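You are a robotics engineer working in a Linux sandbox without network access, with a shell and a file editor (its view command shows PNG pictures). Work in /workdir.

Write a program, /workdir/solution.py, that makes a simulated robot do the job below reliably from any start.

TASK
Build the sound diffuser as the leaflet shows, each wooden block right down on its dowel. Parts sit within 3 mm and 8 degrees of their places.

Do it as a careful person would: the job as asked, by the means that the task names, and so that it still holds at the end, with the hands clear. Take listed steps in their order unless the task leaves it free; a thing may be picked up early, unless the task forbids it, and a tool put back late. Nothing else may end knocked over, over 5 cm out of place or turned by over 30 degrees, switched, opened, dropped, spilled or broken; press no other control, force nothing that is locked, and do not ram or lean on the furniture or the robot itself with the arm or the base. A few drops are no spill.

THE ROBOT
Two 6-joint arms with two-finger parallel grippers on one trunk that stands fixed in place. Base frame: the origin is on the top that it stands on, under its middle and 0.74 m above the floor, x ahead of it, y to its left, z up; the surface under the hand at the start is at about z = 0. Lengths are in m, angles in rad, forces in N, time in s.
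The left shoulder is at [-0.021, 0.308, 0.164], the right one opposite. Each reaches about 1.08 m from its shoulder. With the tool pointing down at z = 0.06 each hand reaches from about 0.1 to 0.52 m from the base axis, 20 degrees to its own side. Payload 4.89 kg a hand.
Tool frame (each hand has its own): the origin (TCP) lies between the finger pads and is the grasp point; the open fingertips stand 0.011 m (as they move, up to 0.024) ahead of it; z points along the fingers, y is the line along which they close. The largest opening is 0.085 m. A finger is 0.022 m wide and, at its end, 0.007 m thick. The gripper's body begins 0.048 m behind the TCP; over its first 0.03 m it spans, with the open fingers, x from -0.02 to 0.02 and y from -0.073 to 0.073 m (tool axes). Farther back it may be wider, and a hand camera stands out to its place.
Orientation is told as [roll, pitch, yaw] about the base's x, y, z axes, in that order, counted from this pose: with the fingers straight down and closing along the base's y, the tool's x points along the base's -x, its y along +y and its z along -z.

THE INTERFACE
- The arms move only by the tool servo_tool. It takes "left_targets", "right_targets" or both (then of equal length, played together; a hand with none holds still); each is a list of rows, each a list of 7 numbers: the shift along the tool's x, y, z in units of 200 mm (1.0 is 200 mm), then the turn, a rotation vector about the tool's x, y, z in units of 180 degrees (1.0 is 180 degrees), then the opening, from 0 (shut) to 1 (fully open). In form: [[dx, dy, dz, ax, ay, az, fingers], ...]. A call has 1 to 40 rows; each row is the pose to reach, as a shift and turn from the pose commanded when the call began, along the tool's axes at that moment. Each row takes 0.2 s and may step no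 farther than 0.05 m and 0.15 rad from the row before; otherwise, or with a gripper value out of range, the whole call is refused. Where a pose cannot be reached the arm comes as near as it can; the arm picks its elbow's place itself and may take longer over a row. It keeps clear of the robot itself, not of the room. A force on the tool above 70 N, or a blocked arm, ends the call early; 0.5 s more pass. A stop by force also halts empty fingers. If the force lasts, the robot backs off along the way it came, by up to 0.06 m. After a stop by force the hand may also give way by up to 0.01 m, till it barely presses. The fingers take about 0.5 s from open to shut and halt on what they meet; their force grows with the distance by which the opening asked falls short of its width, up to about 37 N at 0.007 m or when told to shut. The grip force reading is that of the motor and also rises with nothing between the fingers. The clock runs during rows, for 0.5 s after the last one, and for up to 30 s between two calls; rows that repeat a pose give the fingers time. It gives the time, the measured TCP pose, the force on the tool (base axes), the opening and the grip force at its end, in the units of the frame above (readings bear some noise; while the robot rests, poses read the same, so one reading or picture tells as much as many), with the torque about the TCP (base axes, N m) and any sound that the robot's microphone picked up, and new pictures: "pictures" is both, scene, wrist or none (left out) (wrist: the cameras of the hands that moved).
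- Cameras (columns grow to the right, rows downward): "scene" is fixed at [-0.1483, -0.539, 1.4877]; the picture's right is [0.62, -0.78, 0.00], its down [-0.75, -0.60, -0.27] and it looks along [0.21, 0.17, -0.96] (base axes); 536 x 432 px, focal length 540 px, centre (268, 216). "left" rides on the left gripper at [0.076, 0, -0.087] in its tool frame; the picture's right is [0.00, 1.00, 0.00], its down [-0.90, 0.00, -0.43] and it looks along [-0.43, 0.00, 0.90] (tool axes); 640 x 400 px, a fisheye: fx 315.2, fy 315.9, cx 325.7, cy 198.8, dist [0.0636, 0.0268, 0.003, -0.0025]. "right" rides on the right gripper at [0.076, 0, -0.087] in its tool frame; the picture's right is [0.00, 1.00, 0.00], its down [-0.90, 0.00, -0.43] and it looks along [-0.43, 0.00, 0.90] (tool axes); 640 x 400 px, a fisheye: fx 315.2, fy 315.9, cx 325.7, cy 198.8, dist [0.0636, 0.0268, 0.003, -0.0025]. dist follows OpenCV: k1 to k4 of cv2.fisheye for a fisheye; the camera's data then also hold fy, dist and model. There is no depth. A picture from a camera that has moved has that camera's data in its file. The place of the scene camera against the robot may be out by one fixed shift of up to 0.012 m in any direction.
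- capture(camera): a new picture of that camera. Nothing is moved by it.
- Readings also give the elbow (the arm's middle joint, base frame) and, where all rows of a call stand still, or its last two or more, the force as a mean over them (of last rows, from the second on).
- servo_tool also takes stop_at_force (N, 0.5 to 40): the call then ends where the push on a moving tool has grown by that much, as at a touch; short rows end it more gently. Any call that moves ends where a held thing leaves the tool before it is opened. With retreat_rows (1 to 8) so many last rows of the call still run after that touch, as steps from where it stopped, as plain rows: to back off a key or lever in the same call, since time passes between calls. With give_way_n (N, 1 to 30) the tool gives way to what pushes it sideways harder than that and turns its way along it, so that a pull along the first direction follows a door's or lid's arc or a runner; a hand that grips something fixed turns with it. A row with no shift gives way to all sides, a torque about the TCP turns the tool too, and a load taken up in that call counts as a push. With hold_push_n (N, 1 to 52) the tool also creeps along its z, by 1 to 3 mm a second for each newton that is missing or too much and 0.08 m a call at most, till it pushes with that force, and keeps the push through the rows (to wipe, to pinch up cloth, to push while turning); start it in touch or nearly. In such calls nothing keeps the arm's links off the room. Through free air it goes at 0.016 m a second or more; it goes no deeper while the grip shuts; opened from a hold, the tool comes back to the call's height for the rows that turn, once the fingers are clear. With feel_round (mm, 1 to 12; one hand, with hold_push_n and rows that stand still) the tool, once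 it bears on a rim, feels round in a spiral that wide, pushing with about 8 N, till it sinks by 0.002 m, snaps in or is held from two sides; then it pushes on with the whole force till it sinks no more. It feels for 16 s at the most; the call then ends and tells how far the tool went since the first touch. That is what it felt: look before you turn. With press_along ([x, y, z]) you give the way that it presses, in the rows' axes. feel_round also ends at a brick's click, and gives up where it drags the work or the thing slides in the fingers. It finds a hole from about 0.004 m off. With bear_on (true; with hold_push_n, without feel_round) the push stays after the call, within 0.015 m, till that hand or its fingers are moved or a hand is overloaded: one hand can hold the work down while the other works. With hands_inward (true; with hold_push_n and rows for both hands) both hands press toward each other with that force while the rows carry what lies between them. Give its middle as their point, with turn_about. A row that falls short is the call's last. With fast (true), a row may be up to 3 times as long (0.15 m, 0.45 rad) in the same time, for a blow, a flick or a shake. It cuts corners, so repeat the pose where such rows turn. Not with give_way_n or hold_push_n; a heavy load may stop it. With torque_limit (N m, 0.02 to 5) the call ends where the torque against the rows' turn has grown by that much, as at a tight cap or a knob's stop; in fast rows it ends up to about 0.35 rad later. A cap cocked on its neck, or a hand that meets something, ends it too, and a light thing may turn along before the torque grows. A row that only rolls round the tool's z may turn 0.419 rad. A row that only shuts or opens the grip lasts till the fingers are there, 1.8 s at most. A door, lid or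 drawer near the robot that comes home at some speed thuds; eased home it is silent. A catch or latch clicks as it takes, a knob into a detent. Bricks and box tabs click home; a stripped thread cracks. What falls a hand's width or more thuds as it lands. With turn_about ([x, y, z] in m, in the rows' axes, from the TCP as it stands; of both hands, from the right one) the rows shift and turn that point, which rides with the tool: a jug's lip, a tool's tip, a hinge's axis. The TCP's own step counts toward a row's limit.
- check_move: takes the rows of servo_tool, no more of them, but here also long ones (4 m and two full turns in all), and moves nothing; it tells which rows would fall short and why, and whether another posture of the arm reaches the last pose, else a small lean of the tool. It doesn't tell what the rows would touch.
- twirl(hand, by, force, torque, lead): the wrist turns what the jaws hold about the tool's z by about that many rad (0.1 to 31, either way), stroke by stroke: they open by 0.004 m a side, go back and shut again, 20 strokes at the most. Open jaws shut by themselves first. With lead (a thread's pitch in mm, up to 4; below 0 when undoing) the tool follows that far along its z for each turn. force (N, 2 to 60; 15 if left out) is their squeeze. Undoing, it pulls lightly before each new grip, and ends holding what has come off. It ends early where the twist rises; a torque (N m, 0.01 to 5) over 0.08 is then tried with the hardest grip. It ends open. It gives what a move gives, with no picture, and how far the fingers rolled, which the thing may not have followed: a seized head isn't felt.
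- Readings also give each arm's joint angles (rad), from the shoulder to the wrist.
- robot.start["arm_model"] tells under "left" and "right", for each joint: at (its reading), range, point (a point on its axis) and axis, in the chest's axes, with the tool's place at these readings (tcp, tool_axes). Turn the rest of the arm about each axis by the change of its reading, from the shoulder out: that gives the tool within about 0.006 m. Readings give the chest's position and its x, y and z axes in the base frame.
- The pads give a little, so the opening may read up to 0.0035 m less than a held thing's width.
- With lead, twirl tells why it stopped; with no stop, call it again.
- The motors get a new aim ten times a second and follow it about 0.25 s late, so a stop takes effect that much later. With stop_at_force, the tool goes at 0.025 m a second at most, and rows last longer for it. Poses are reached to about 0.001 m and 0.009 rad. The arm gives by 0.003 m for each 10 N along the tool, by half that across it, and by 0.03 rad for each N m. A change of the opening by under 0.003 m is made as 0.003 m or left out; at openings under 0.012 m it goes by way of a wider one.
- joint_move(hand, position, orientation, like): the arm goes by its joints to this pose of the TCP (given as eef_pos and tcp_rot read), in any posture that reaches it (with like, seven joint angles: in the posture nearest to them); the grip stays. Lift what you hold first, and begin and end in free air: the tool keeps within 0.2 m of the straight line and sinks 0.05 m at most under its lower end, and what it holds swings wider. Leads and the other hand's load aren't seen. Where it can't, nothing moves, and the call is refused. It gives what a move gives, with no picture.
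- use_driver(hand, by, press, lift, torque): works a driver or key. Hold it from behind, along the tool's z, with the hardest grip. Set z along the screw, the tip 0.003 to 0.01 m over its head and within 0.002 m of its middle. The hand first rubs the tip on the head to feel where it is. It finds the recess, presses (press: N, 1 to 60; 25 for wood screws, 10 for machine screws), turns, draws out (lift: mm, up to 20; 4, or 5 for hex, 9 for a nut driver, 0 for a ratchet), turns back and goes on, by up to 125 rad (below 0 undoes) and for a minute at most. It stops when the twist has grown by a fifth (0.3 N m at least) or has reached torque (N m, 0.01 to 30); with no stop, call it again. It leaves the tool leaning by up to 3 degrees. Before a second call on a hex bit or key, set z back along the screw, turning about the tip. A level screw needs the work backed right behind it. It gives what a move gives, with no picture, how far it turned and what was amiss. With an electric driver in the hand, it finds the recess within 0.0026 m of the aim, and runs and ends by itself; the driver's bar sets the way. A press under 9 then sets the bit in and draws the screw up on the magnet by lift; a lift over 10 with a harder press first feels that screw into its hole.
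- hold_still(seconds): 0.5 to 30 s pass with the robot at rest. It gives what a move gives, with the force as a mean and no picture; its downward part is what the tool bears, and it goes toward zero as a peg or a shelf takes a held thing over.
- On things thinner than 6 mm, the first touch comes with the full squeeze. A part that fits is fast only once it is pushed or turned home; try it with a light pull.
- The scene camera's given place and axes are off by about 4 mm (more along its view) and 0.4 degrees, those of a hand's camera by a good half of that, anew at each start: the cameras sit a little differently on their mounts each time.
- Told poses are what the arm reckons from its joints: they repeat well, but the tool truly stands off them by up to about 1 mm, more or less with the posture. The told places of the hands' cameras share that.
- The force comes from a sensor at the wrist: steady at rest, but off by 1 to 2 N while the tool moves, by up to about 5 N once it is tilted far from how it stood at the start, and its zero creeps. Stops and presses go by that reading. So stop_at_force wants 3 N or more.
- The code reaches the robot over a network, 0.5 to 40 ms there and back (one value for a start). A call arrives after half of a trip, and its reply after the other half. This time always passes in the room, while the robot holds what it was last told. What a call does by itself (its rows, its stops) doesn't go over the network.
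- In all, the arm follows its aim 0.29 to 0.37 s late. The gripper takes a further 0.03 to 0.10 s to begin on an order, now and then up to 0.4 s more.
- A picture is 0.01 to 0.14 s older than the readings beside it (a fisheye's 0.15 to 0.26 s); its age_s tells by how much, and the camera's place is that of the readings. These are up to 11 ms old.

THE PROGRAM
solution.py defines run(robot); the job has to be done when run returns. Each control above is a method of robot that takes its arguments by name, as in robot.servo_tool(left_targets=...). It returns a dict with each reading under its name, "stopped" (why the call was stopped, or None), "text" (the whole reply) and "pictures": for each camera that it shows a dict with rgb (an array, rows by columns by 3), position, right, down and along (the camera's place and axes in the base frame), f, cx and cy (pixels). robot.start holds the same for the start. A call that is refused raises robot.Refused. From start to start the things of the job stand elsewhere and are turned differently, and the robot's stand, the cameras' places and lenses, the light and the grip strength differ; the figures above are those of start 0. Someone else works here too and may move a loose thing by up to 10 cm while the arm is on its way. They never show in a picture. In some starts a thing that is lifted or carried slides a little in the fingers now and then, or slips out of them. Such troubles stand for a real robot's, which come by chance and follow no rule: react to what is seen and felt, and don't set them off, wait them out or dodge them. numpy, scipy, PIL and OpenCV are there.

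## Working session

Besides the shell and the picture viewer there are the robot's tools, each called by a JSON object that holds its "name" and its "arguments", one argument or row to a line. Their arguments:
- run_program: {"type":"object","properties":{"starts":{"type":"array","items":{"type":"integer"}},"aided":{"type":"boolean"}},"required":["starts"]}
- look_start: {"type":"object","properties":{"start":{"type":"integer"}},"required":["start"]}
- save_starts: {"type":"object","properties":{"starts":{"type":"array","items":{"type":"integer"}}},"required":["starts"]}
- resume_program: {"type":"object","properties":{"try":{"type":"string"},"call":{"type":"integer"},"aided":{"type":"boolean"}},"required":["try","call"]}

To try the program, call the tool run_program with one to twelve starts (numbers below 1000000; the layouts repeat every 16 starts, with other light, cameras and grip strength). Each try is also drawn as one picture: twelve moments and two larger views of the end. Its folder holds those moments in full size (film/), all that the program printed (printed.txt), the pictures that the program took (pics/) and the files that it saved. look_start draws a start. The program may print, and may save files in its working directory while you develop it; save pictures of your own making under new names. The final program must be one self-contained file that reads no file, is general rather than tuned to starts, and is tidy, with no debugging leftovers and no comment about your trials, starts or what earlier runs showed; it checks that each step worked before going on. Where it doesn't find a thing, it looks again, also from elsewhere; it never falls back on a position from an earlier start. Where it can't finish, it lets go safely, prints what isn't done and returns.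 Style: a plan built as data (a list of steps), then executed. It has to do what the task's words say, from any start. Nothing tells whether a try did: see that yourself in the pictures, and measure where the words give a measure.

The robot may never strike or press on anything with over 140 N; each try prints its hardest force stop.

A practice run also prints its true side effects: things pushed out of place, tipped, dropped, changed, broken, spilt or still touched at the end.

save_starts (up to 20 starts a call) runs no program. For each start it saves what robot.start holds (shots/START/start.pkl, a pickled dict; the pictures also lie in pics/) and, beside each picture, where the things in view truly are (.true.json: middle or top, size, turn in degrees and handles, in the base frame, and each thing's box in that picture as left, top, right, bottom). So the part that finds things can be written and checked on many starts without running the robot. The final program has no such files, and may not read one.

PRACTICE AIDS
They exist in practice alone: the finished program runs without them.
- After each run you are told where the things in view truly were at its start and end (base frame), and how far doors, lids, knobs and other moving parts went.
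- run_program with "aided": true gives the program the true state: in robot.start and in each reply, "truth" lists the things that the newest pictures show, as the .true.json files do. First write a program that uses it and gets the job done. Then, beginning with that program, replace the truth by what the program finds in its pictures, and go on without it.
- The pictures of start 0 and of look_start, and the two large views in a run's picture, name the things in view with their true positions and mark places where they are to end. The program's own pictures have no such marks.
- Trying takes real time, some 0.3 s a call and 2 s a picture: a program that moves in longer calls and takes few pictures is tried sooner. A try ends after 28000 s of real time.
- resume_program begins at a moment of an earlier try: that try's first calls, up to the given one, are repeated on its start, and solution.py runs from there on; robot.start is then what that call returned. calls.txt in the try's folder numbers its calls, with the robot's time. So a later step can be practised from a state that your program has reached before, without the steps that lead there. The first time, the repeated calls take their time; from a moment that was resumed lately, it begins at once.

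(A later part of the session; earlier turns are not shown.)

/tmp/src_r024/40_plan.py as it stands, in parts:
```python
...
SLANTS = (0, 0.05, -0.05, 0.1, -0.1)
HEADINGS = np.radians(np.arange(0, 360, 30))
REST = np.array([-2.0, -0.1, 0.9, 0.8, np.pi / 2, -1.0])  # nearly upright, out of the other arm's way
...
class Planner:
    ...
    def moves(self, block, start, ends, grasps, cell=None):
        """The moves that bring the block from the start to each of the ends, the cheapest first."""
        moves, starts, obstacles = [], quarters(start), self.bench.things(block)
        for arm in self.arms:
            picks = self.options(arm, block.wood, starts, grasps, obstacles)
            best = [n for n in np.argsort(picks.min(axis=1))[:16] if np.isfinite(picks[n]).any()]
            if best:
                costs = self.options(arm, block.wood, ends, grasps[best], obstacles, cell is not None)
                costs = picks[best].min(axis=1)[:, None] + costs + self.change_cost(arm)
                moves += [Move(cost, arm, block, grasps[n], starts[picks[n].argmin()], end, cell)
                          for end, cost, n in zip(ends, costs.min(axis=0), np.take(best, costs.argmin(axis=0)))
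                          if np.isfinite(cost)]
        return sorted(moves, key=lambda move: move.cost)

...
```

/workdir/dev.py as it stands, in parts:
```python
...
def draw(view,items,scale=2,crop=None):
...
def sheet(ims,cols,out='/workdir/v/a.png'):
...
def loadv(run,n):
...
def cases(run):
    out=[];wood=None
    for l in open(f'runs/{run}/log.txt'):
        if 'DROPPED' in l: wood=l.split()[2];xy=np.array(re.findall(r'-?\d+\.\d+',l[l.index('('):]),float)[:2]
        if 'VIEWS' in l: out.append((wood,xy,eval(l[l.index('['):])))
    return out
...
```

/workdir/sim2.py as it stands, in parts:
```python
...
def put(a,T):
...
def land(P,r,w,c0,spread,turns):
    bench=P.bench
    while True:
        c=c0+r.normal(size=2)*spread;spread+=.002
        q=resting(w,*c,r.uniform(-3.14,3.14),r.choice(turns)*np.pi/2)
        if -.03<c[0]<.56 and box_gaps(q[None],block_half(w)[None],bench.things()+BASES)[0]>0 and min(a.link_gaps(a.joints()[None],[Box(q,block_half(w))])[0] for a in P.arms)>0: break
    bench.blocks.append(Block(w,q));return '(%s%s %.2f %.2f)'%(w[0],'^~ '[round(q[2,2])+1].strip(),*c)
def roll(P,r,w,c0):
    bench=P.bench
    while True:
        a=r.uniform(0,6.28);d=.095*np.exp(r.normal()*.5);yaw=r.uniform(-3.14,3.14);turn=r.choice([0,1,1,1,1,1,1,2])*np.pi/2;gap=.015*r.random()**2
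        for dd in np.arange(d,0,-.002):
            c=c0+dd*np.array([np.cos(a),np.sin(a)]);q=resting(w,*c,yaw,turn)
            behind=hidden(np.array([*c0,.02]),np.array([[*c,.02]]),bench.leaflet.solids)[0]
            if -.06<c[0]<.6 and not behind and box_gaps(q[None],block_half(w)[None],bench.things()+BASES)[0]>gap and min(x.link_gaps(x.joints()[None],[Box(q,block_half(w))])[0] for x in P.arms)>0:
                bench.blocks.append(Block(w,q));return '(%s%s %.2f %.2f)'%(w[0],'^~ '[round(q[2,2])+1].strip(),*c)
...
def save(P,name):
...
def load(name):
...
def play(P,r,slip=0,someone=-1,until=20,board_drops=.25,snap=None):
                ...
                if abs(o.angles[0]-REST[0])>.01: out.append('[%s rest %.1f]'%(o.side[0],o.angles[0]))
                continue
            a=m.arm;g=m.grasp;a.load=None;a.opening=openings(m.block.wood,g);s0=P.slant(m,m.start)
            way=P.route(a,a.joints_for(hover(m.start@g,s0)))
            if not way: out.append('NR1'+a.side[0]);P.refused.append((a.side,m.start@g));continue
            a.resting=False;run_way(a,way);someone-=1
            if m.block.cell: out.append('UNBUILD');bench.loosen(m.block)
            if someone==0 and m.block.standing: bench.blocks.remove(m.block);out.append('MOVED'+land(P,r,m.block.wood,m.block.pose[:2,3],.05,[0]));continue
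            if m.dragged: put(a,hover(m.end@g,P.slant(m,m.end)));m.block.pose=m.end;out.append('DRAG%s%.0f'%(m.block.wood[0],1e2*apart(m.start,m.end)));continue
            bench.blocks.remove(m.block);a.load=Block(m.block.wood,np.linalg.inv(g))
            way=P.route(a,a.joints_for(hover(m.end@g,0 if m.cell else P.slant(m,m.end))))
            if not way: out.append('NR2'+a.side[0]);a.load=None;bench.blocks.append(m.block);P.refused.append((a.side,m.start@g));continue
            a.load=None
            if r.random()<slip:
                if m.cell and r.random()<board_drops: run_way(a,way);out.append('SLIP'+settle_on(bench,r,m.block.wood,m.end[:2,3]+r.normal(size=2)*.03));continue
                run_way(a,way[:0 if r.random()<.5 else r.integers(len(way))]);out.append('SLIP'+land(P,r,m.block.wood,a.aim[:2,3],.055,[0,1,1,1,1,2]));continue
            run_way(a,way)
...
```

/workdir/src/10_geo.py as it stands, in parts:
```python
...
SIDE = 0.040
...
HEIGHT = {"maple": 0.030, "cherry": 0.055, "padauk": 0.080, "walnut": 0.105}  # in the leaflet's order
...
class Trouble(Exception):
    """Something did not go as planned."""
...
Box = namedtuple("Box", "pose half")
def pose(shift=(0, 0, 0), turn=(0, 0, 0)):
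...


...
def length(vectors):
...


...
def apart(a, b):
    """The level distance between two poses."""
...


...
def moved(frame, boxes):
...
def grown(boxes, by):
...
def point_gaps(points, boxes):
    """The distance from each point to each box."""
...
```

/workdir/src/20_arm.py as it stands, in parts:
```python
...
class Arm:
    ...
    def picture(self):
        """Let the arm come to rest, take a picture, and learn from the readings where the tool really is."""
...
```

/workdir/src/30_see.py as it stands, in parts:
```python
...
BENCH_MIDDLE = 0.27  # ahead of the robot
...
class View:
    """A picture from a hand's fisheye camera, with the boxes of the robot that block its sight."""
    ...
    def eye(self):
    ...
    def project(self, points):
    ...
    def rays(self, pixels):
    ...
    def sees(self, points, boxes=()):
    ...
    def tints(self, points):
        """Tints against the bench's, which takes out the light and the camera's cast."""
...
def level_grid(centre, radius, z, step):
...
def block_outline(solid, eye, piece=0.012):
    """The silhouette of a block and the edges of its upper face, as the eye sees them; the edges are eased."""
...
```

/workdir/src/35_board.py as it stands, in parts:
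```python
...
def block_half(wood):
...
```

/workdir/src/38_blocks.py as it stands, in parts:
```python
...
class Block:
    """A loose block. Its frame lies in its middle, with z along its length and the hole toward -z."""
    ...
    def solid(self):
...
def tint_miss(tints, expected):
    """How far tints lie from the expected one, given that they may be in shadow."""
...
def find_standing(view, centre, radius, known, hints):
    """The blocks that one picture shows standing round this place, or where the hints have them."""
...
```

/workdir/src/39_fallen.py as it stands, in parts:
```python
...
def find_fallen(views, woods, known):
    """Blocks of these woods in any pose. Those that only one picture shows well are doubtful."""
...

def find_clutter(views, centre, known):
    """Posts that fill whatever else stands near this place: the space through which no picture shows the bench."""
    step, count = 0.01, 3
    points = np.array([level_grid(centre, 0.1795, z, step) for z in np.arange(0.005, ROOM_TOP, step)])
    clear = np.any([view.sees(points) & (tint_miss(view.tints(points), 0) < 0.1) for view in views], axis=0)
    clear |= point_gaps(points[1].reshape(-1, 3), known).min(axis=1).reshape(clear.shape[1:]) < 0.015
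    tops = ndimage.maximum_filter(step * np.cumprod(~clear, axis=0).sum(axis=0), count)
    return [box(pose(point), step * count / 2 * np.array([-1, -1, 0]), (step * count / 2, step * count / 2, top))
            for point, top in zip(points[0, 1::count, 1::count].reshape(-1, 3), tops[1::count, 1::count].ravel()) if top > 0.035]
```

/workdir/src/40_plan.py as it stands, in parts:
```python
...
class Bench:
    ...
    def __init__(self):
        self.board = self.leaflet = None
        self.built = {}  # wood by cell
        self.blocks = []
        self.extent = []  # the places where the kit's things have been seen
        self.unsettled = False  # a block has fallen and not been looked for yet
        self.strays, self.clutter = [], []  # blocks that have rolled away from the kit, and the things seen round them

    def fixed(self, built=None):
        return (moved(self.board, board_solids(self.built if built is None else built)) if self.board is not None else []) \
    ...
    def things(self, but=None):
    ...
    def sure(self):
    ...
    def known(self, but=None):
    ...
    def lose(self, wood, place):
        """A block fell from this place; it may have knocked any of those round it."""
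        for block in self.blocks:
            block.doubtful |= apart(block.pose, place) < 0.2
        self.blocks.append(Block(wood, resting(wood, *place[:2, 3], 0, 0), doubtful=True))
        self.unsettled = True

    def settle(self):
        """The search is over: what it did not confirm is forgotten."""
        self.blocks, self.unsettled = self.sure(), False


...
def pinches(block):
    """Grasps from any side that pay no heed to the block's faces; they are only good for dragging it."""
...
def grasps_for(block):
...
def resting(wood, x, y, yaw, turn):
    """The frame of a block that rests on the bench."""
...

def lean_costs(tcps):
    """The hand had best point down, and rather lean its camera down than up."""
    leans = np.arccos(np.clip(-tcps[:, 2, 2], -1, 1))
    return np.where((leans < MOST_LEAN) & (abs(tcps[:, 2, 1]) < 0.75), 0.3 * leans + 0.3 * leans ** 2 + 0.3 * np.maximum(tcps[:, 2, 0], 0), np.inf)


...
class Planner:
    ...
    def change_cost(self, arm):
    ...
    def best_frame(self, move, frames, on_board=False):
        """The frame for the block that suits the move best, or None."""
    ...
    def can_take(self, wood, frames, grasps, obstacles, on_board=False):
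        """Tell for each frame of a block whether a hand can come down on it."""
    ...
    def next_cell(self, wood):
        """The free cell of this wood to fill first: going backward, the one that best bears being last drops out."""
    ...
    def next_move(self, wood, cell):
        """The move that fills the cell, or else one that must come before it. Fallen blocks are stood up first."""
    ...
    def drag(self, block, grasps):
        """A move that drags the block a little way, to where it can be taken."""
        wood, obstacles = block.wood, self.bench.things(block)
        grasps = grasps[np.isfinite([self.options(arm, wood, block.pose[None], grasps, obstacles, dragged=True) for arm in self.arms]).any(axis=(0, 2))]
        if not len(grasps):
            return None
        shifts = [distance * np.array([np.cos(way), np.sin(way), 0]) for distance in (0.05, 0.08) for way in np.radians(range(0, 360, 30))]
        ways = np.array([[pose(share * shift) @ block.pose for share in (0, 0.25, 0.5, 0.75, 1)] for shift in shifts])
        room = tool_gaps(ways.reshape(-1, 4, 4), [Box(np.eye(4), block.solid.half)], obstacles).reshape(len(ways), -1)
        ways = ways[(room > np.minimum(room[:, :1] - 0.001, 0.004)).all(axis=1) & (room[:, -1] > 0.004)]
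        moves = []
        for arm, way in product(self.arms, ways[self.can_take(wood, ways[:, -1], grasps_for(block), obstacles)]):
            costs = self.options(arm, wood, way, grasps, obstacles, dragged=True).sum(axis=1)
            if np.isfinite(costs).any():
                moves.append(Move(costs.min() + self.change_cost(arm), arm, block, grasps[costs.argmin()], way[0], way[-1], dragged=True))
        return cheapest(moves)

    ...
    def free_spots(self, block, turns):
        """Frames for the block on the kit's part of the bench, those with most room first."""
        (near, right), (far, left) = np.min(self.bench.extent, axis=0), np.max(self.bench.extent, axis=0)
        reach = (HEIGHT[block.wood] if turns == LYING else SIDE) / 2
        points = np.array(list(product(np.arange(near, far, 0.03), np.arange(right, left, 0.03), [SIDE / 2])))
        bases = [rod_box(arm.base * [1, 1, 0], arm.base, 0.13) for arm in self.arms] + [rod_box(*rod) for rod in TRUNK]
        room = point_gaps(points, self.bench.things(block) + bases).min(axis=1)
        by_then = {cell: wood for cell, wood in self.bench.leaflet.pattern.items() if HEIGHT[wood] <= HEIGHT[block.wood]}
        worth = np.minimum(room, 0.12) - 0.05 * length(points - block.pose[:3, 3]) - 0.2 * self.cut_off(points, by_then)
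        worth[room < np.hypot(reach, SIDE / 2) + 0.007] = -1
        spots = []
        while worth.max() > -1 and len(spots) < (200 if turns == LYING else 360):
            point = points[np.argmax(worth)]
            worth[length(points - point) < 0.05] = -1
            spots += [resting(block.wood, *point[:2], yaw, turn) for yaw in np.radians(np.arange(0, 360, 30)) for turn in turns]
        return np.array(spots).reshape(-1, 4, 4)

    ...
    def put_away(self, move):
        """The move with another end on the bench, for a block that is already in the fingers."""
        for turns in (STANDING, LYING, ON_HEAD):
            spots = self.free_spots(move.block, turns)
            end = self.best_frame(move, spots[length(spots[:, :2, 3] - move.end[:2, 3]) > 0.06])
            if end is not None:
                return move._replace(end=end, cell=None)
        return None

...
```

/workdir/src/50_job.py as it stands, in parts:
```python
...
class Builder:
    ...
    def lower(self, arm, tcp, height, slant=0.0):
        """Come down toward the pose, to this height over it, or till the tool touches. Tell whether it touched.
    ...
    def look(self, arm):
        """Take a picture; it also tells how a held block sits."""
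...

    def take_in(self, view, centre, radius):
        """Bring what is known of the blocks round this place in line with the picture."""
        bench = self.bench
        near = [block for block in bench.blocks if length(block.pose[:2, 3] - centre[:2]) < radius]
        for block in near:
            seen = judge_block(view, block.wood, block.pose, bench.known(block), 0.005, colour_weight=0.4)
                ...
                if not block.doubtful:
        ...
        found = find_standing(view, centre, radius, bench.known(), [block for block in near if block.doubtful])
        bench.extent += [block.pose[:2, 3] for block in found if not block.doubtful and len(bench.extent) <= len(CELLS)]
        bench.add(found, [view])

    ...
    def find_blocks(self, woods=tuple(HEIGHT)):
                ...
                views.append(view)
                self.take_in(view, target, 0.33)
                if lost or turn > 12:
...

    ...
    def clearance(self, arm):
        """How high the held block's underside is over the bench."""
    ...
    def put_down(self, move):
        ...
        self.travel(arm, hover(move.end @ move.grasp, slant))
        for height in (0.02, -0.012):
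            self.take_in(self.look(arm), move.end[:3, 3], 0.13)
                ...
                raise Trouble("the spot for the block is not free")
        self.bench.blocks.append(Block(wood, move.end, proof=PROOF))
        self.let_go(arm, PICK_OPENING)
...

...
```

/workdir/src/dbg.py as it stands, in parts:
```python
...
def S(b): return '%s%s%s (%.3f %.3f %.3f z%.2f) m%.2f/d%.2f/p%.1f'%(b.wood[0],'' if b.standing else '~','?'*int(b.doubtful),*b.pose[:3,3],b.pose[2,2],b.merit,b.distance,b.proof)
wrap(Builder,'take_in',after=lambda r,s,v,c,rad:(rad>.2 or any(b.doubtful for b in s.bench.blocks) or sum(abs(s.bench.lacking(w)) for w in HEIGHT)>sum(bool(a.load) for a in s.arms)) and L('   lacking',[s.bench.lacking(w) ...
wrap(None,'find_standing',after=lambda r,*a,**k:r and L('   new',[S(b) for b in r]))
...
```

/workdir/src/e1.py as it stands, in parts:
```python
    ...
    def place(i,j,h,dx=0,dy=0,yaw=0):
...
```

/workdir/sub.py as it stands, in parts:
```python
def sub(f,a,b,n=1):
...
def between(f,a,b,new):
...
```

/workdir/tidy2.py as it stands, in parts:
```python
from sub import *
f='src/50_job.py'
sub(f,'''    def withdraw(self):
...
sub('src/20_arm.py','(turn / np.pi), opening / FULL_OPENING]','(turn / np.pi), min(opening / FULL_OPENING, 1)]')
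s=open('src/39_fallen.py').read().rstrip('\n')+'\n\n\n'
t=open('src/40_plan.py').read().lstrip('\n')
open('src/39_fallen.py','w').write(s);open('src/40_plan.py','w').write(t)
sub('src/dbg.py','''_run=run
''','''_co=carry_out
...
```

View /workdir/v/a.png

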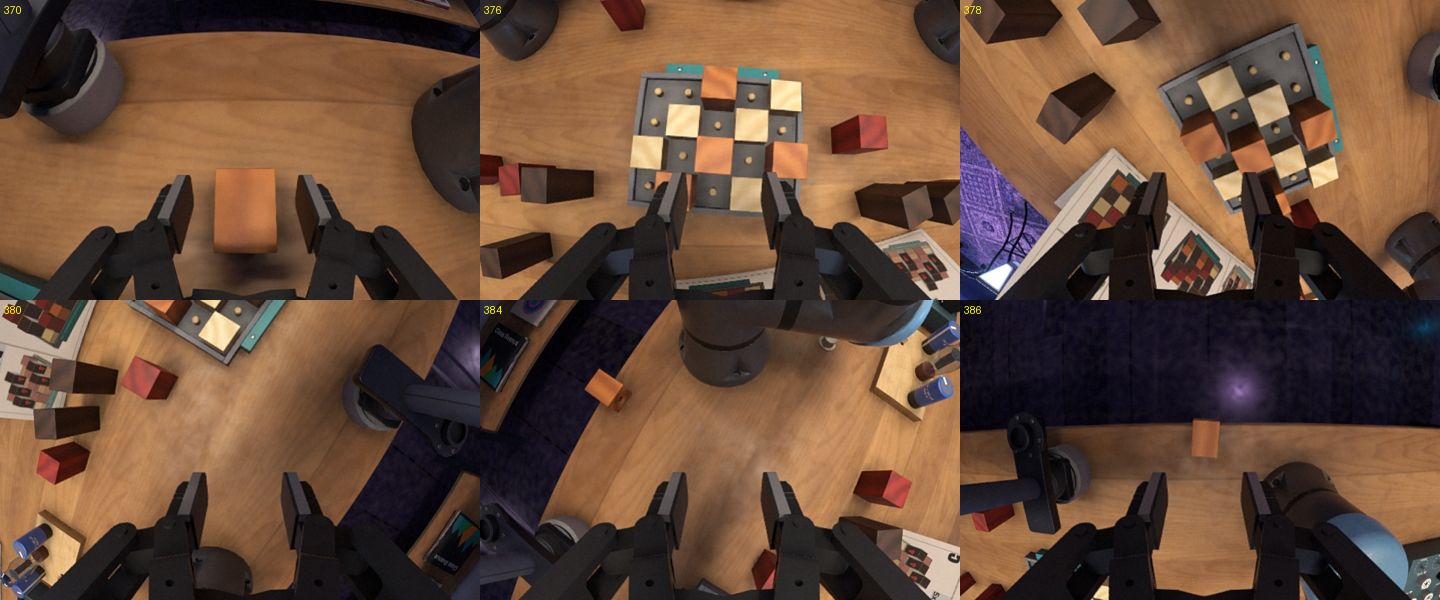

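```bash
cd /workdir; python3 - <<'E'
import glob,json,numpy as np
from PIL import Image,ImageDraw
fs=sorted(glob.glob('/workdir/runs/024_start94/pics/*.json'));ns=[]
for f in fs:
    j=json.load(open(f));n=int(f.split('/')[-1].split('_')[0])
    if 386<n:
        p=np.array(j['position']);a=np.array(j['along']);t=p-a*p[2]/a[2];ns.append(n)
        print(f.split('/')[-1][:5],p.round(2),'->',t[:2].round(2),end=' | ')
W=Image.new('RGB',(480*3,300*3))
for k,n in enumerate(ns[-9:]):
    im=Image.open(glob.glob('/workdir/runs/024_start94/pics/%03d_*.png'%n)[0]).resize((480,300));ImageDraw.Draw(im).text((4,4),str(n),fill='yellow');W.paste(im,(k%3*480,k//3*300))
W.save('/workdir/v/a.png')
E
sed -n '383,420p' runs/024_start94/calls.txt | tr '\n' ';'
```

```text
388_r [0.22 0.01 0.36] -> [0.19 0.03] | 391_r [-0.01  0.28  0.38] -> [-0.08  0.24] | 394_r [0.02 0.11 0.35] -> [-0.07  0.27] | 401_l [-0.09  0.26  0.29] -> [0.02 0.25] | 408_l [-0.09  0.17  0.26] -> [-0.04  0.35] | 410_l [-0.09  0.17  0.15] -> [-0.06  0.28] | 417_l [0.02 0.05 0.33] -> [0.02 0.22] | 419_l [-0.12  0.24  0.29] -> [-0.07  0.21] | 421_l [0.02 0.27 0.26] -> [-0.11  0.2 ] | 423_l [-0.06  0.32  0.33] -> [0.06 0.39] | 427_l [ 0.16 -0.01  0.33] -> [ 0.02 -0.  ] | 429_l [0.03 0.38 0.47] -> [0.05 0.42] | 431_l [0.24 0.44 0.33] -> [0.1  0.43] | 433_l [ 0.18 -0.1   0.36] -> [ 0.18 -0.03] | 436_l [0.35 0.25 0.35] -> [0.28 0.28] | 440_l [-0.1   0.32  0.33] -> [0.02 0.4 ] | 442_l [0.02 0.18 0.33] -> [0.02 0.01] | 444_l [0.3  0.49 0.36] -> [0.27 0.51] | 446_l [0.34 0.02 0.36] -> [ 0.31 -0.  ] | 450_l [-0.12  0.39  0.33] -> [0.02 0.39] | 452_l [0.2  0.24 0.41] -> [0.2  0.29] | 455_l [ 0.1  -0.2   0.36] -> [ 0.1  -0.24] | 457_l [0.3  0.22 0.39] -> [0.15 0.31] | 459_l [0.38 0.25 0.36] -> [0.38 0.18] | 383 1156.5 s servo_tool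;384 1170.2 s servo_tool;385 1176.0 s servo_tool;386 1177.4 s servo_tool;387 1178.4 s servo_tool;388 1189.8 s servo_tool;389 1190.8 s servo_tool;390 1202.0 s servo_tool;391 1203.0 s servo_tool;392 1214.3 s servo_tool;393 1215.4 s servo_tool;394 1229.5 s servo_tool;395 1232.9 s servo_tool;396 1233.9 s servo_tool;397 1246.0 s servo_tool;398 1247.1 s servo_tool;399 1258.2 s servo_tool;400 1261.2 s servo_tool;401 1262.2 s servo_tool;402 1274.8 s servo_tool;403 1275.8 s servo_tool;404 1287.3 s servo_tool;405 1288.3 s servo_tool;406 1305.9 s servo_tool;407 1306.9 s servo_tool;
```

View /workdir/v/a.png

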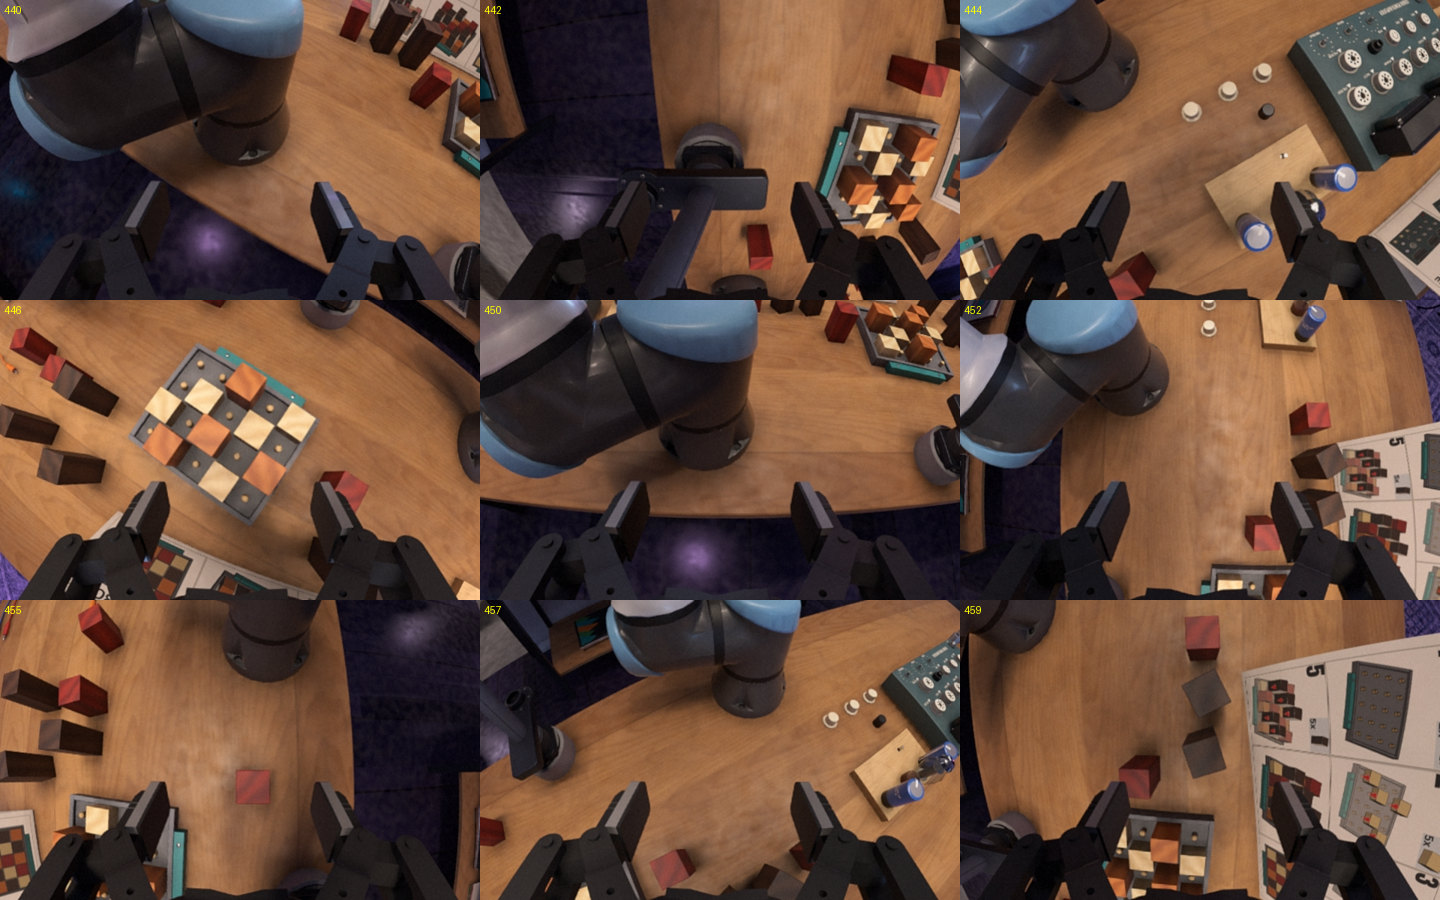

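```bash
cd /workdir; python3 - <<'E'
import glob
from PIL import Image,ImageDraw
ns=[394,401,408,410,417,419]
W=Image.new('RGB',(480*3,300*2))
for k,n in enumerate(ns):
    im=Image.open(glob.glob('/workdir/runs/024_start94/pics/%03d_*.png'%n)[0]).resize((480,300));ImageDraw.Draw(im).text((4,4),str(n),fill='yellow');W.paste(im,(k%3*480,k//3*300))
W.save('/workdir/v/a.png')
E
```

```text
(no output)
```

View /workdir/v/a.png

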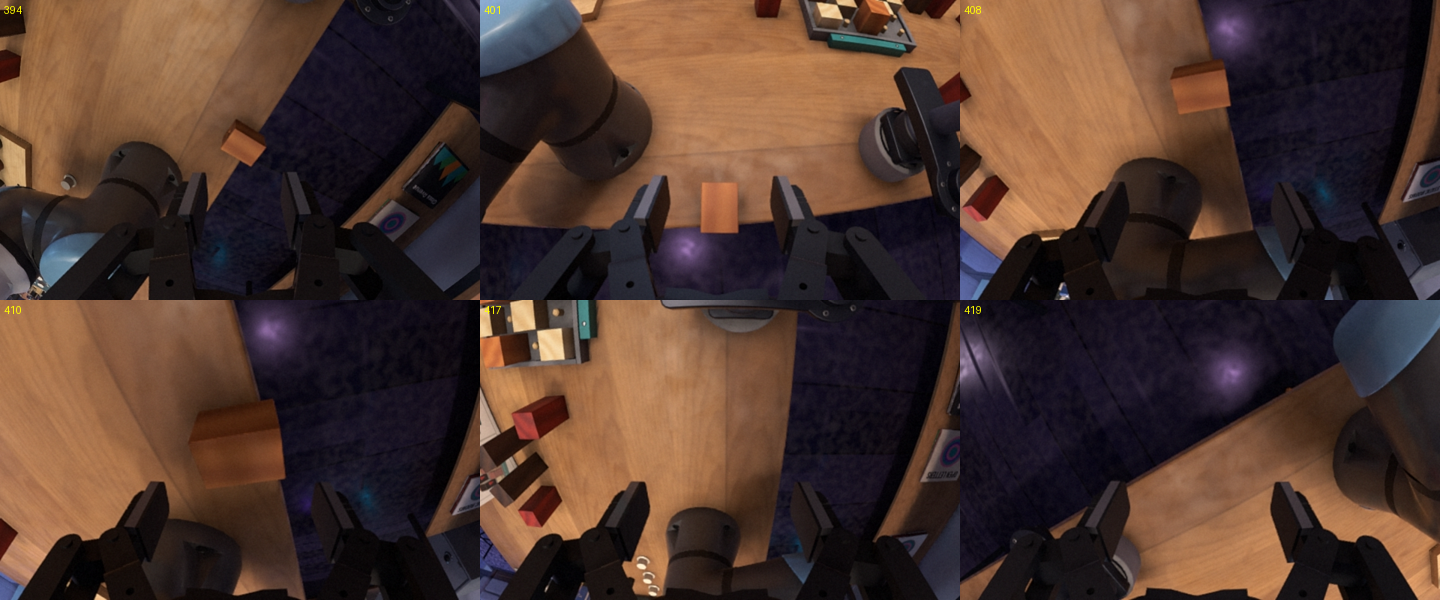

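```bash
cd /workdir; cat > t47.py <<'E'
exec(open('sim2.py').read().split("if __name__")[0])
import json
def pv(n):
    f=glob.glob('runs/024_start94/pics/%03d_*.png'%n)[0];j=json.load(open(f[:-3]+'json'));j['rgb']=np.array(Image.open(f).convert('RGB'))
    return View(j,np.eye(4),[],[])
def lvl(v,px,z):
    r=v.rays(np.array(px,float));return v.eye+r*(z-v.eye[2])/r[...,2:]
v=pv(401);k=4/3
print('block top',lvl(v,[[(702-480)*k,183*k],[(738-480)*k,233*k]],.04))
print('edge',lvl(v,[[(600-480)*k,227*k],[(690-480)*k,226*k],[(860-480)*k,210*k]],0))
P=load('snaps/14_9.pkl');b=P.bench
x=[x for x in b.blocks if x.wood=='cherry'][0];print(np.min(b.extent,0),np.max(b.extent,0))
c=lvl(v,[(720-480)*k,208*k],.04)
for flip in(0,np.pi):
    x.pose=resting('cherry',*c[:2],flip,np.pi/2)
    m=P.next_move('cherry',P.next_cell('cherry'));print(m and (m.dragged,m.arm.side,m.start[:3,3],m.end[:3,3]))
E
python3 t47.py
```

```text
block top [[-0.0323  0.2771  0.04  ]
 [-0.0886  0.2423  0.04  ]]
edge [[-0.076   0.4178 -0.    ]
 [-0.0768  0.2978  0.    ]
 [-0.0797  0.0739  0.    ]]
[ 0.0834 -0.4557] [0.46   0.3996]
(False, 'right', array([-0.0608,  0.2592,  0.02  ]), array([0.0834, 0.1743, 0.0275]))
(False, 'left', array([-0.0608,  0.2592,  0.02  ]), array([0.1434, 0.1743, 0.0275]))
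```

```bash
cd /workdir; cat >> t47.py <<'E'
for n in(408,410):
    v=pv(n);print(n,v.eye,v.pose[:3,0])
for dx,yaw in product((0,-.004,.004),(0,.05,np.pi,np.pi+.05)):
    x.pose=resting('cherry',c[0]+dx,c[1],yaw,np.pi/2)
    ok=P.can_take('cherry',x.pose,grasps_for(x),b.things(x))[0]
    m=P.drag(x,pinches(x));print(dx,round(yaw,2),ok,m and (m.arm.side,(m.start@m.grasp)[:3,1].round(2),m.end[:2,3].round(3)))
E
python3 t47.py | tail -14
```

```text
408 [-0.0865  0.1668  0.2568] [-0.9655  0.2603  0.0018]
410 [-0.0859  0.1669  0.1499] [-0.9655  0.2603  0.0017]
0 0 True ('left', array([-0.26,  0.97,  0.  ]), array([-0.13 ,  0.219]))
0 0.05 True ('left', array([-0.5 ,  0.87,  0.  ]), array([-0.104,  0.234]))
0 3.14 True ('left', array([-0.26,  0.97,  0.  ]), array([-0.13 ,  0.219]))
0 3.19 True ('left', array([-0.5 ,  0.87, -0.  ]), array([-0.104,  0.234]))
-0.004 0 True ('left', array([-0.26,  0.97,  0.  ]), array([-0.134,  0.219]))
-0.004 0.05 True ('left', array([-0.5 ,  0.87,  0.  ]), array([-0.115,  0.259]))
-0.004 3.14 True ('left', array([-0.26,  0.97,  0.  ]), array([-0.134,  0.219]))
-0.004 3.19 True ('left', array([-0.5 ,  0.87, -0.  ]), array([-0.115,  0.259]))
0.004 0 True ('left', array([-0.26,  0.97,  0.  ]), array([-0.126,  0.219]))
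0.004 0.05 True ('left', array([-0.5 ,  0.87,  0.  ]), array([-0.137,  0.259]))
0.004 3.14 True ('left', array([-0.26,  0.97,  0.  ]), array([-0.126,  0.219]))
0.004 3.19 True ('left', array([-0.5 ,  0.87, -0.  ]), array([-0.137,  0.259]))
```

```bash
cd /workdir; cat > t48.py <<'E'
exec(open('dev.py').read())
res=[]
for f in sorted(glob.glob('runs/02[0-5]_start*/log.txt')):
    run=f.split('/')[1];cur=None
    for l in open(f):
        if ' PICK ' in l:
            cur=None
            if '-> None' in l and 'DRAG' not in l:
                x,y,z,yaw=map(float,re.findall(r'-?\d+\.\d+',l[l.index('-> None'):])[:4]);cur=(l.split()[3],x,y,z,yaw,float(re.findall(r' z(-?\d)  ',l+'  ')[-1]))
        elif cur and ' view ' in l:
            n=int(l.split()[2])
            try: v,b=loadv(run,n)
            except Exception as e: print(run,e);cur=None;continue
            if not v.load: continue
            w,x,y,z,yaw,up=cur;cur=None
            if length(v.tcp[:2,3]-[x,y])>.2: continue
            v.blinds+=moved(v.tcp,[v.load.solid])
            r=np.hypot(SIDE if abs(up)>.5 else HEIGHT[w],SIDE)/2+.008
            pts=level_grid((x,y),r,.003,.002).reshape(-1,3);pts=pts[length(pts[:,:2]-[x,y])<r]
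            sh=v.sees(pts,grown(b.things()+v.blinds,.004))
            m=tint_miss(v.tints(pts[sh]),0) if sh.any() else np.zeros(1)
            res.append((np.sort(m)[-min(8,len(m))],sh.mean(),run,n,x,y))
res.sort(reverse=True);print(len(res))
for r in res[:12]: print('%.2f %.2f'%r[:2],*r[2:])
print(np.percentile([r[0] for r in res],[50,90,97]),np.percentile([r[1] for r in res],[1,5,25,50]))
E
python3 t48.py
```

```text
Traceback (most recent call last):
  File "/workdir/t48.py", line 9, in <module>
    x,y,z,yaw=map(float,re.findall(r'-?\d+\.\d+',l[l.index('-> None'):])[:4]);cur=(l.split()[3],x,y,z,yaw,float(re.findall(r' z(-?\d)  ',l+'  ')[-1]))
                                                                                                                ~~~~~~~~~~~~~~~~~~~~~~~~~~~~~~~~^^^^
IndexError: list index out of range
```

```bash
cd /workdir; sed -i "s/re.findall(r' z(-?\\\\d)  ',l+'  ')\[-1\]/re.findall(r'\\\\) z(-?\\\\d)',l)[-1]/" t48.py; grep -n "findall(r'.) z" t48.py | cut -c100-220; python3 t48.py 2>&1 | tail -16
```

```text
split()[3],x,y,z,yaw,float(re.findall(r'\) z(-?\d)',l)[-1]))
285
0.49 1.00 025_start92 48 0.4129 -0.697
0.44 0.18 023_start6 326 0.2331 0.1643
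0.24 0.54 023_start6 211 0.3531 0.2843
0.23 1.00 021_start76 61 0.2356 -0.6085
0.21 1.00 020_start60 43 0.235 -0.6087
0.20 1.00 023_start10 104 0.1167 -0.7175
0.20 0.13 023_start3 151 0.2519 0.0221
0.19 0.92 023_start7 161 0.2324 -0.6494
0.19 1.00 023_start2 138 0.2987 0.0762
0.19 1.00 023_start10 198 0.2967 -0.7475
0.19 1.00 023_start12 62 0.2329 -0.6079
0.18 0.43 023_start7 131 0.2324 -0.6494
[0.102  0.1635 0.1896] [0.    0.    0.    0.645]
```

```bash
cd /workdir; python3 t44.py 023_start6 0.233 0.164 0.0 130 326 2>&1 | tail -3; grep -h 'lower True h -0.0120\|lower False h -0.0120' runs/02[0-3]_start*/log.txt | awk '{print $7}' | sort -n | awk '{a[NR]=$1} END{print NR,a[1],a[2],a[3],a[int(NR/2)],a[NR-5],a[NR-4],a[NR-3],a[NR-2],a[NR-1],a[NR]}'
```

```text
327 -1.9 -1.7 -1.4 -0.1 1.4 1.5 1.6 1.8 2.7 4.7
```

View /workdir/v/a.png

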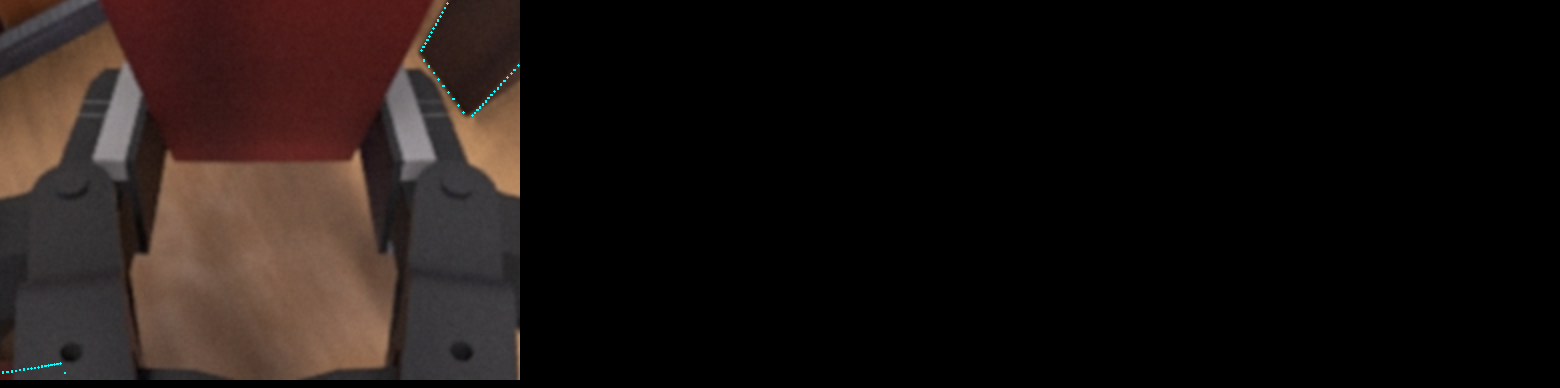

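```bash
cd /workdir; cat > t49.py <<'E'
exec(open('dev.py').read())
ims=[]
for n in (52,55,58,61,67,70):
    (v1,b),(v2,_)=loadv('025_start92',n),loadv('025_start92',n+1)
    x=min(b.blocks,key=lambda x:length(x.pose[:2,3]-[.42,-.695]));x.doubtful=True
    t=time.time();r=find_fallen([v1,v2],['maple'],b.known())
    print(n,'%.1f s'%(time.time()-t),[(y.pose[:3,3].round(3),y.pose[:3,2].round(2),round(y.merit,2),bool(y.doubtful)) for y in r])
    for v in(v1,v2):
        if r and n==52:
            u,w=v.project(r[0].pose[None,:3,3])[0].round().astype(int)
            ims.append(draw(v,[(block_outline(r[0].solid,v.eye,.004).mean(1),'cyan')],3,(u-90,w-70,u+90,w+70)))
sheet(ims,2)
E
python3 t49.py
```

```text
52 2.0 s [(array([ 0.418, -0.698,  0.02 ]), array([-0.31, -0.19, -0.93]), np.float64(0.78), True)]
55 1.7 s [(array([ 0.419, -0.697,  0.02 ]), array([-0.31, -0.2 , -0.93]), np.float64(0.86), True)]
58 1.7 s [(array([ 0.418, -0.697,  0.019]), array([-0.33, -0.16, -0.93]), np.float64(0.86), True)]
61 2.3 s [(array([ 0.419, -0.697,  0.02 ]), array([-0.31, -0.19, -0.93]), np.float64(0.86), True)]
67 1.9 s [(array([ 0.419, -0.698,  0.02 ]), array([-0.31, -0.19, -0.93]), np.float64(0.95), True)]
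70 2.0 s [(array([ 0.419, -0.697,  0.02 ]), array([-0.31, -0.19, -0.93]), np.float64(0.86), True)]
```

View /workdir/v/a.png

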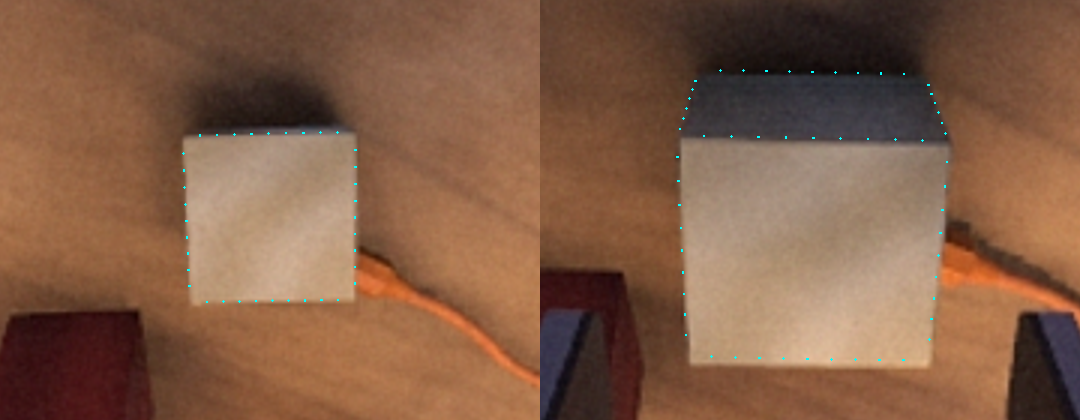

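```bash
cd /workdir; cat > t50.py <<'E'
exec(open('dev.py').read())
res=[];N=0
for f in sorted(glob.glob('runs/02[23]_start*/log.txt'))[int(sys.argv[1])::2]:
    run=f.split('/')[1];ns=[]
    L=open(f).read().split('\n');last=[]
    for l in L:
        if 'LOST' in l: last=[]
        if ' view ' in l: last.append(int(l.split()[2]))
        if ' PICK ' in l and '~' in l.split()[4] and 0<len(last)<14:
            try: _,b=loadv(run,last[-1]+1)
            except Exception: continue
            fallen=[x for x in b.sure() if abs(x.pose[2,2])<.99]
            for n in last[-4:]:
                v,_=loadv(run,n)
                if v.load: continue
                for x in fallen:
                    if not v.sees(x.pose[None,:3,3])[0]: continue
                    N+=1
                    for y in find_standing(v,x.pose[:3,3],.06,b.known(x),[]):
                        if apart(y.pose,x.pose)<.035: res.append((round(y.merit,2),round(y.distance,2),bool(y.doubtful),y.wood,x.wood,round(x.pose[2,2],2),run,n))
            last=[0]*20
print(N,len(res),sum(not r[2] for r in res))
for r in sorted(res,reverse=True)[:8]: print(*r)
E
export OMP_NUM_THREADS=1; python3 t50.py 0 > /tmp/a & python3 t50.py 1 > /tmp/b; wait; cat /tmp/a /tmp/b
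```

```text
149 7 1
0.7 0.27 False cherry cherry -0.0 023_start10 100
0.61 0.31 True padauk padauk 0.94 023_start2 236
0.57 0.28 True cherry cherry -0.0 023_start10 99
0.52 0.36 True maple maple 0.0 022_start84 37
0.52 0.27 True cherry walnut -0.0 023_start10 217
0.52 0.26 True cherry walnut 0.0 023_start2 301
0.5 0.49 True maple maple 0.0 022_start84 35
171 8 2
0.68 0.26 False cherry cherry 0.0 023_start15 114
0.61 0.27 False cherry cherry 0.0 022_start87 82
0.56 0.26 True cherry walnut -0.0 023_start3 184
0.56 0.25 True padauk padauk -0.0 023_start11 172
0.54 0.26 True cherry walnut -0.0 023_start11 309
0.53 0.27 True cherry walnut -0.0 023_start11 279
0.53 0.26 True cherry walnut -0.0 023_start3 148
0.52 0.26 True cherry walnut 0.0 023_start3 122
```

```bash
cd /workdir; cat > fix1.py <<'E'
from sub import *
P='src/40_plan.py';J='src/50_job.py';F='src/39_fallen.py'
# drags stay on the bench
between(P,'''        shifts = [distance * np.array''','''        ways = np.array([[pose(share''','''        shifts = [distance * np.array([np.cos(way), np.sin(way), 0]) for distance in DRAGS for way in HEADINGS]
        on_bench = np.array([*self.bench.extent, (0, 0), block.pose[:2, 3]]) - block.pose[:2, 3]
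        low, high = on_bench.min(axis=0) - 0.001, on_bench.max(axis=0) + 0.001
        shifts = [shift for shift in shifts if ((low < shift[:2]) & (shift[:2] < high)).all()]
''')
sub(P,'''to where it can be taken."""''','''to where it can be taken, and never toward the bench's edge."""''')
sub(P,'''HEADINGS = np''','''DRAGS = (0.05, 0.08, 0.12)
HEADINGS = np''')
# spots
sub(P,'''        points = np.array(list(product(np.arange(near, far, 0.03), np.arange(right, left, 0.03), [SIDE / 2])))
''','''        xs, ys = np.arange(near, far, 0.03), np.arange(right + 0.05, left - 0.05, 0.03)
        points = np.array(list(product(xs, ys, [SIDE / 2])))
''')
sub(P,'''self.bench.things(block) + bases).min(axis=1)''','''self.bench.things(block) + self.bench.litter + bases).min(axis=1)''')
sub(P,'''        worth[room < np.hypot''','''        worth -= 0.4 * off_middle(points)
        worth[room < np.hypot''')
sub(P,'''def lean_costs(tcps):''','''def off_middle(points):
    """How far each point lies outside the middle strip of the bench, toward an edge."""
    return np.maximum(abs(points[..., 0] - BENCH_MIDDLE) - 0.12, 0)


def lean_costs(tcps):''')
sub(P,'''                costs = picks[best].min(axis=1)[:, None] + costs + self.change_cost(arm)
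''','''                costs += picks[best].min(axis=1)[:, None] + self.change_cost(arm)
                costs += 0 if cell else 6 * off_middle(ends[:, :3, 3])
''')
sub(P,'''        self.unsettled = False  # a block has fallen and not been looked for yet
''','''        self.unsettled = False  # a block has fallen and not been looked for yet
        self.shaken = []  # where blocks stood round it
        self.litter = []  # the spots that turned out not to be bare
''')
sub(P,'''        for block in self.blocks:
            block.doubtful |= apart(block.pose, place) < 0.2
''','''        for block in self.blocks:
            if apart(block.pose, place) < 0.2:
                block.doubtful = True
                self.shaken.append(block.pose)
''')
sub(P,'''        self.blocks, self.unsettled = self.sure(), False
''','''        self.blocks, self.unsettled, self.shaken = self.sure(), False, []
''')
sub(P,'''            spots = self.free_spots(move.block, turns)
            end = self.best_frame(move, spots[length(spots[:, :2, 3] - move.end[:2, 3]) > 0.06])
''','''            spots = self.free_spots(move.block, turns)
            end = self.best_frame(move, spots[length(spots[:, :2, 3] - move.end[:2, 3]) > 0.06])
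''')
sub(F,'''def find_clutter(''','''def looks_bare(view, solid, known):
    """Tell whether the bench is bare where this block is to rest, as far as the picture shows it."""
    points = level_grid(solid.pose[:3, 3], 0.07, 0.003, 0.002).reshape(-1, 3)
    points = points[point_gaps(points, [solid])[:, 0] < 0.008]
    odd = view.sees(points, grown(known + view.blinds, 0.005)) & (tint_miss(view.tints(points), 0) > 0.3)
    return odd.sum() < 8


def find_clutter(''')
between(J,'''        for height in (0.02, -0.012):''','''        self.bench.blocks.append(Block(wood, move.end, proof''','''        solid = Box(move.end, block_half(wood))
        for height in (0.02, -0.012):
            view = self.look(arm)
            self.take_in(view, move.end[:3, 3], 0.13)
            if self.planner.best_frame(move, move.end[None]) is None:
                raise Trouble("the spot for the block is not free")
            tcp = move.end @ np.linalg.inv(arm.load.pose)
            if height > 0 and not looks_bare(view, solid, self.bench.things()) \\
                    or self.lower(arm, tcp, height, slant) and self.clearance(arm) > 0.006:
                self.bench.litter.append(solid)
                raise Trouble("something lies on the spot for the block")
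''')
# wary
sub(J,'''    def take_in(self, view, centre, radius):
        """Bring what is known of the blocks round this place in line with the picture."""
''','''    def take_in(self, view, centre, radius, wary=False):
        """Bring what is known of the blocks round this place in line with the picture.

        A fallen block may pass for a standing one, so a wary look takes only a close match for sure at a new place.
        """
''')
sub(J,'''        bench.extent += [block.pose''','''        for block in found:
            if wary and block.merit < 0.85 and all(apart(block.pose, place) > 0.004 for place in bench.shaken):
                block.doubtful = True
        bench.extent += [block.pose''')
sub(J,'''self.take_in(view, target, 0.33)''','''self.take_in(view, target, 0.33, wary=bool(lost) and turn < 5)''')
sub('src/dbg.py','lambda r,s,v,c,rad:','lambda r,s,v,c,rad,**k:')
sub('sim2.py',"if m.dragged: put(","if m.dragged and m.end[0,3]<min(m.start[0,3],0)-.002: out.append('EDGE');return False,out\n            if m.dragged: put(")
sub('sim2.py',"if -.06<c[0]<.6 and not behind","if -.07<c[0]<.6 and not behind")
E
python3 fix1.py && ./build.sh && python3 unused.py | head -4; grep -n -A22 'def drag(self, block' src/40_plan.py; grep -n -A24 'def put_down' src/50_job.py; python3 t47.py | tail -12 | awk 'NR%4==1'
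```

```text
once: ['run', 'numpy']
attrs never read set()
120 0
125 0
413:    def drag(self, block, grasps):
414-        """A move that drags the block a little way, to where it can be taken, and never toward the bench's edge."""
415-        wood, obstacles = block.wood, self.bench.things(block)
416-        picks = [self.options(arm, wood, block.pose[None], grasps, obstacles, dragged=True) for arm in self.arms]
417-        grasps = grasps[np.isfinite(picks).any(axis=(0, 2))]
418-        if not len(grasps):
419-            return None
420-        shifts = [distance * np.array([np.cos(way), np.sin(way), 0]) for distance in DRAGS for way in HEADINGS]
421-        on_bench = np.array([*self.bench.extent, (0, 0), block.pose[:2, 3]]) - block.pose[:2, 3]
422-        low, high = on_bench.min(axis=0) - 0.001, on_bench.max(axis=0) + 0.001
423-        shifts = [shift for shift in shifts if ((low < shift[:2]) & (shift[:2] < high)).all()]
424-        ways = np.array([[pose(share * shift) @ block.pose for share in (0, 0.25, 0.5, 0.75, 1)] for shift in shifts])
425-        room = tool_gaps(ways.reshape(-1, 4, 4), [Box(np.eye(4), block.solid.half)], obstacles).reshape(len(ways), -1)
426-        ways = ways[(room > np.minimum(room[:, :1] - 0.001, 0.004)).all(axis=1) & (room[:, -1] > 0.004)]
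427-        moves = []
428-        for arm, way in product(self.arms, ways[self.can_take(wood, ways[:, -1], grasps_for(block), obstacles)]):
429-            costs = self.options(arm, wood, way, grasps, obstacles, dragged=True).sum(axis=1)
430-            if np.isfinite(costs).any():
431-                cost = costs.min() + self.change_cost(arm)
432-                moves.append(Move(cost, arm, block, grasps[costs.argmin()], way[0], way[-1], dragged=True))
433-        return cheapest(moves)
434-
435-    def clear_way(self, wood, frame, grasps, own=None, cells=()):
432:    def put_down(self, move):
433-        arm, wood, slant = move.arm, move.block.wood, self.planner.slant(move, move.end)
434-        self.travel(arm, hover(move.end @ move.grasp, slant))
435-        solid = Box(move.end, block_half(wood))
436-        for height in (0.02, -0.012):
437-            view = self.look(arm)
438-            self.take_in(view, move.end[:3, 3], 0.13)
439-            if self.planner.best_frame(move, move.end[None]) is None:
440-                raise Trouble("the spot for the block is not free")
441-            tcp = move.end @ np.linalg.inv(arm.load.pose)
442-            if height > 0 and not looks_bare(view, solid, self.bench.things()) \
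443-                    or self.lower(arm, tcp, height, slant) and self.clearance(arm) > 0.006:
444-                self.bench.litter.append(solid)
445-                raise Trouble("something lies on the spot for the block")
446-        self.bench.blocks.append(Block(wood, move.end, proof=PROOF))
447-        self.let_go(arm, PICK_OPENING)
448-        self.take_in(self.look(arm), move.end[:3, 3], 0.13)
449-
450-    def let_go(self, arm, opening):
451-        arm.load = None
452-        arm.grip(opening)
453-        self.rise(arm)
454-
455-    def free_hand(self, move):
456-        """After trouble, bring the hand back up, empty."""
0 0 True ('left', array([-0.26,  0.97,  0.  ]), array([-0.061,  0.139]))
-0.004 0 True ('left', array([-0.26,  0.97,  0.  ]), array([-0.065,  0.139]))
0.004 0 True ('left', array([-0.26,  0.97,  0.  ]), array([-0.057,  0.139]))
```

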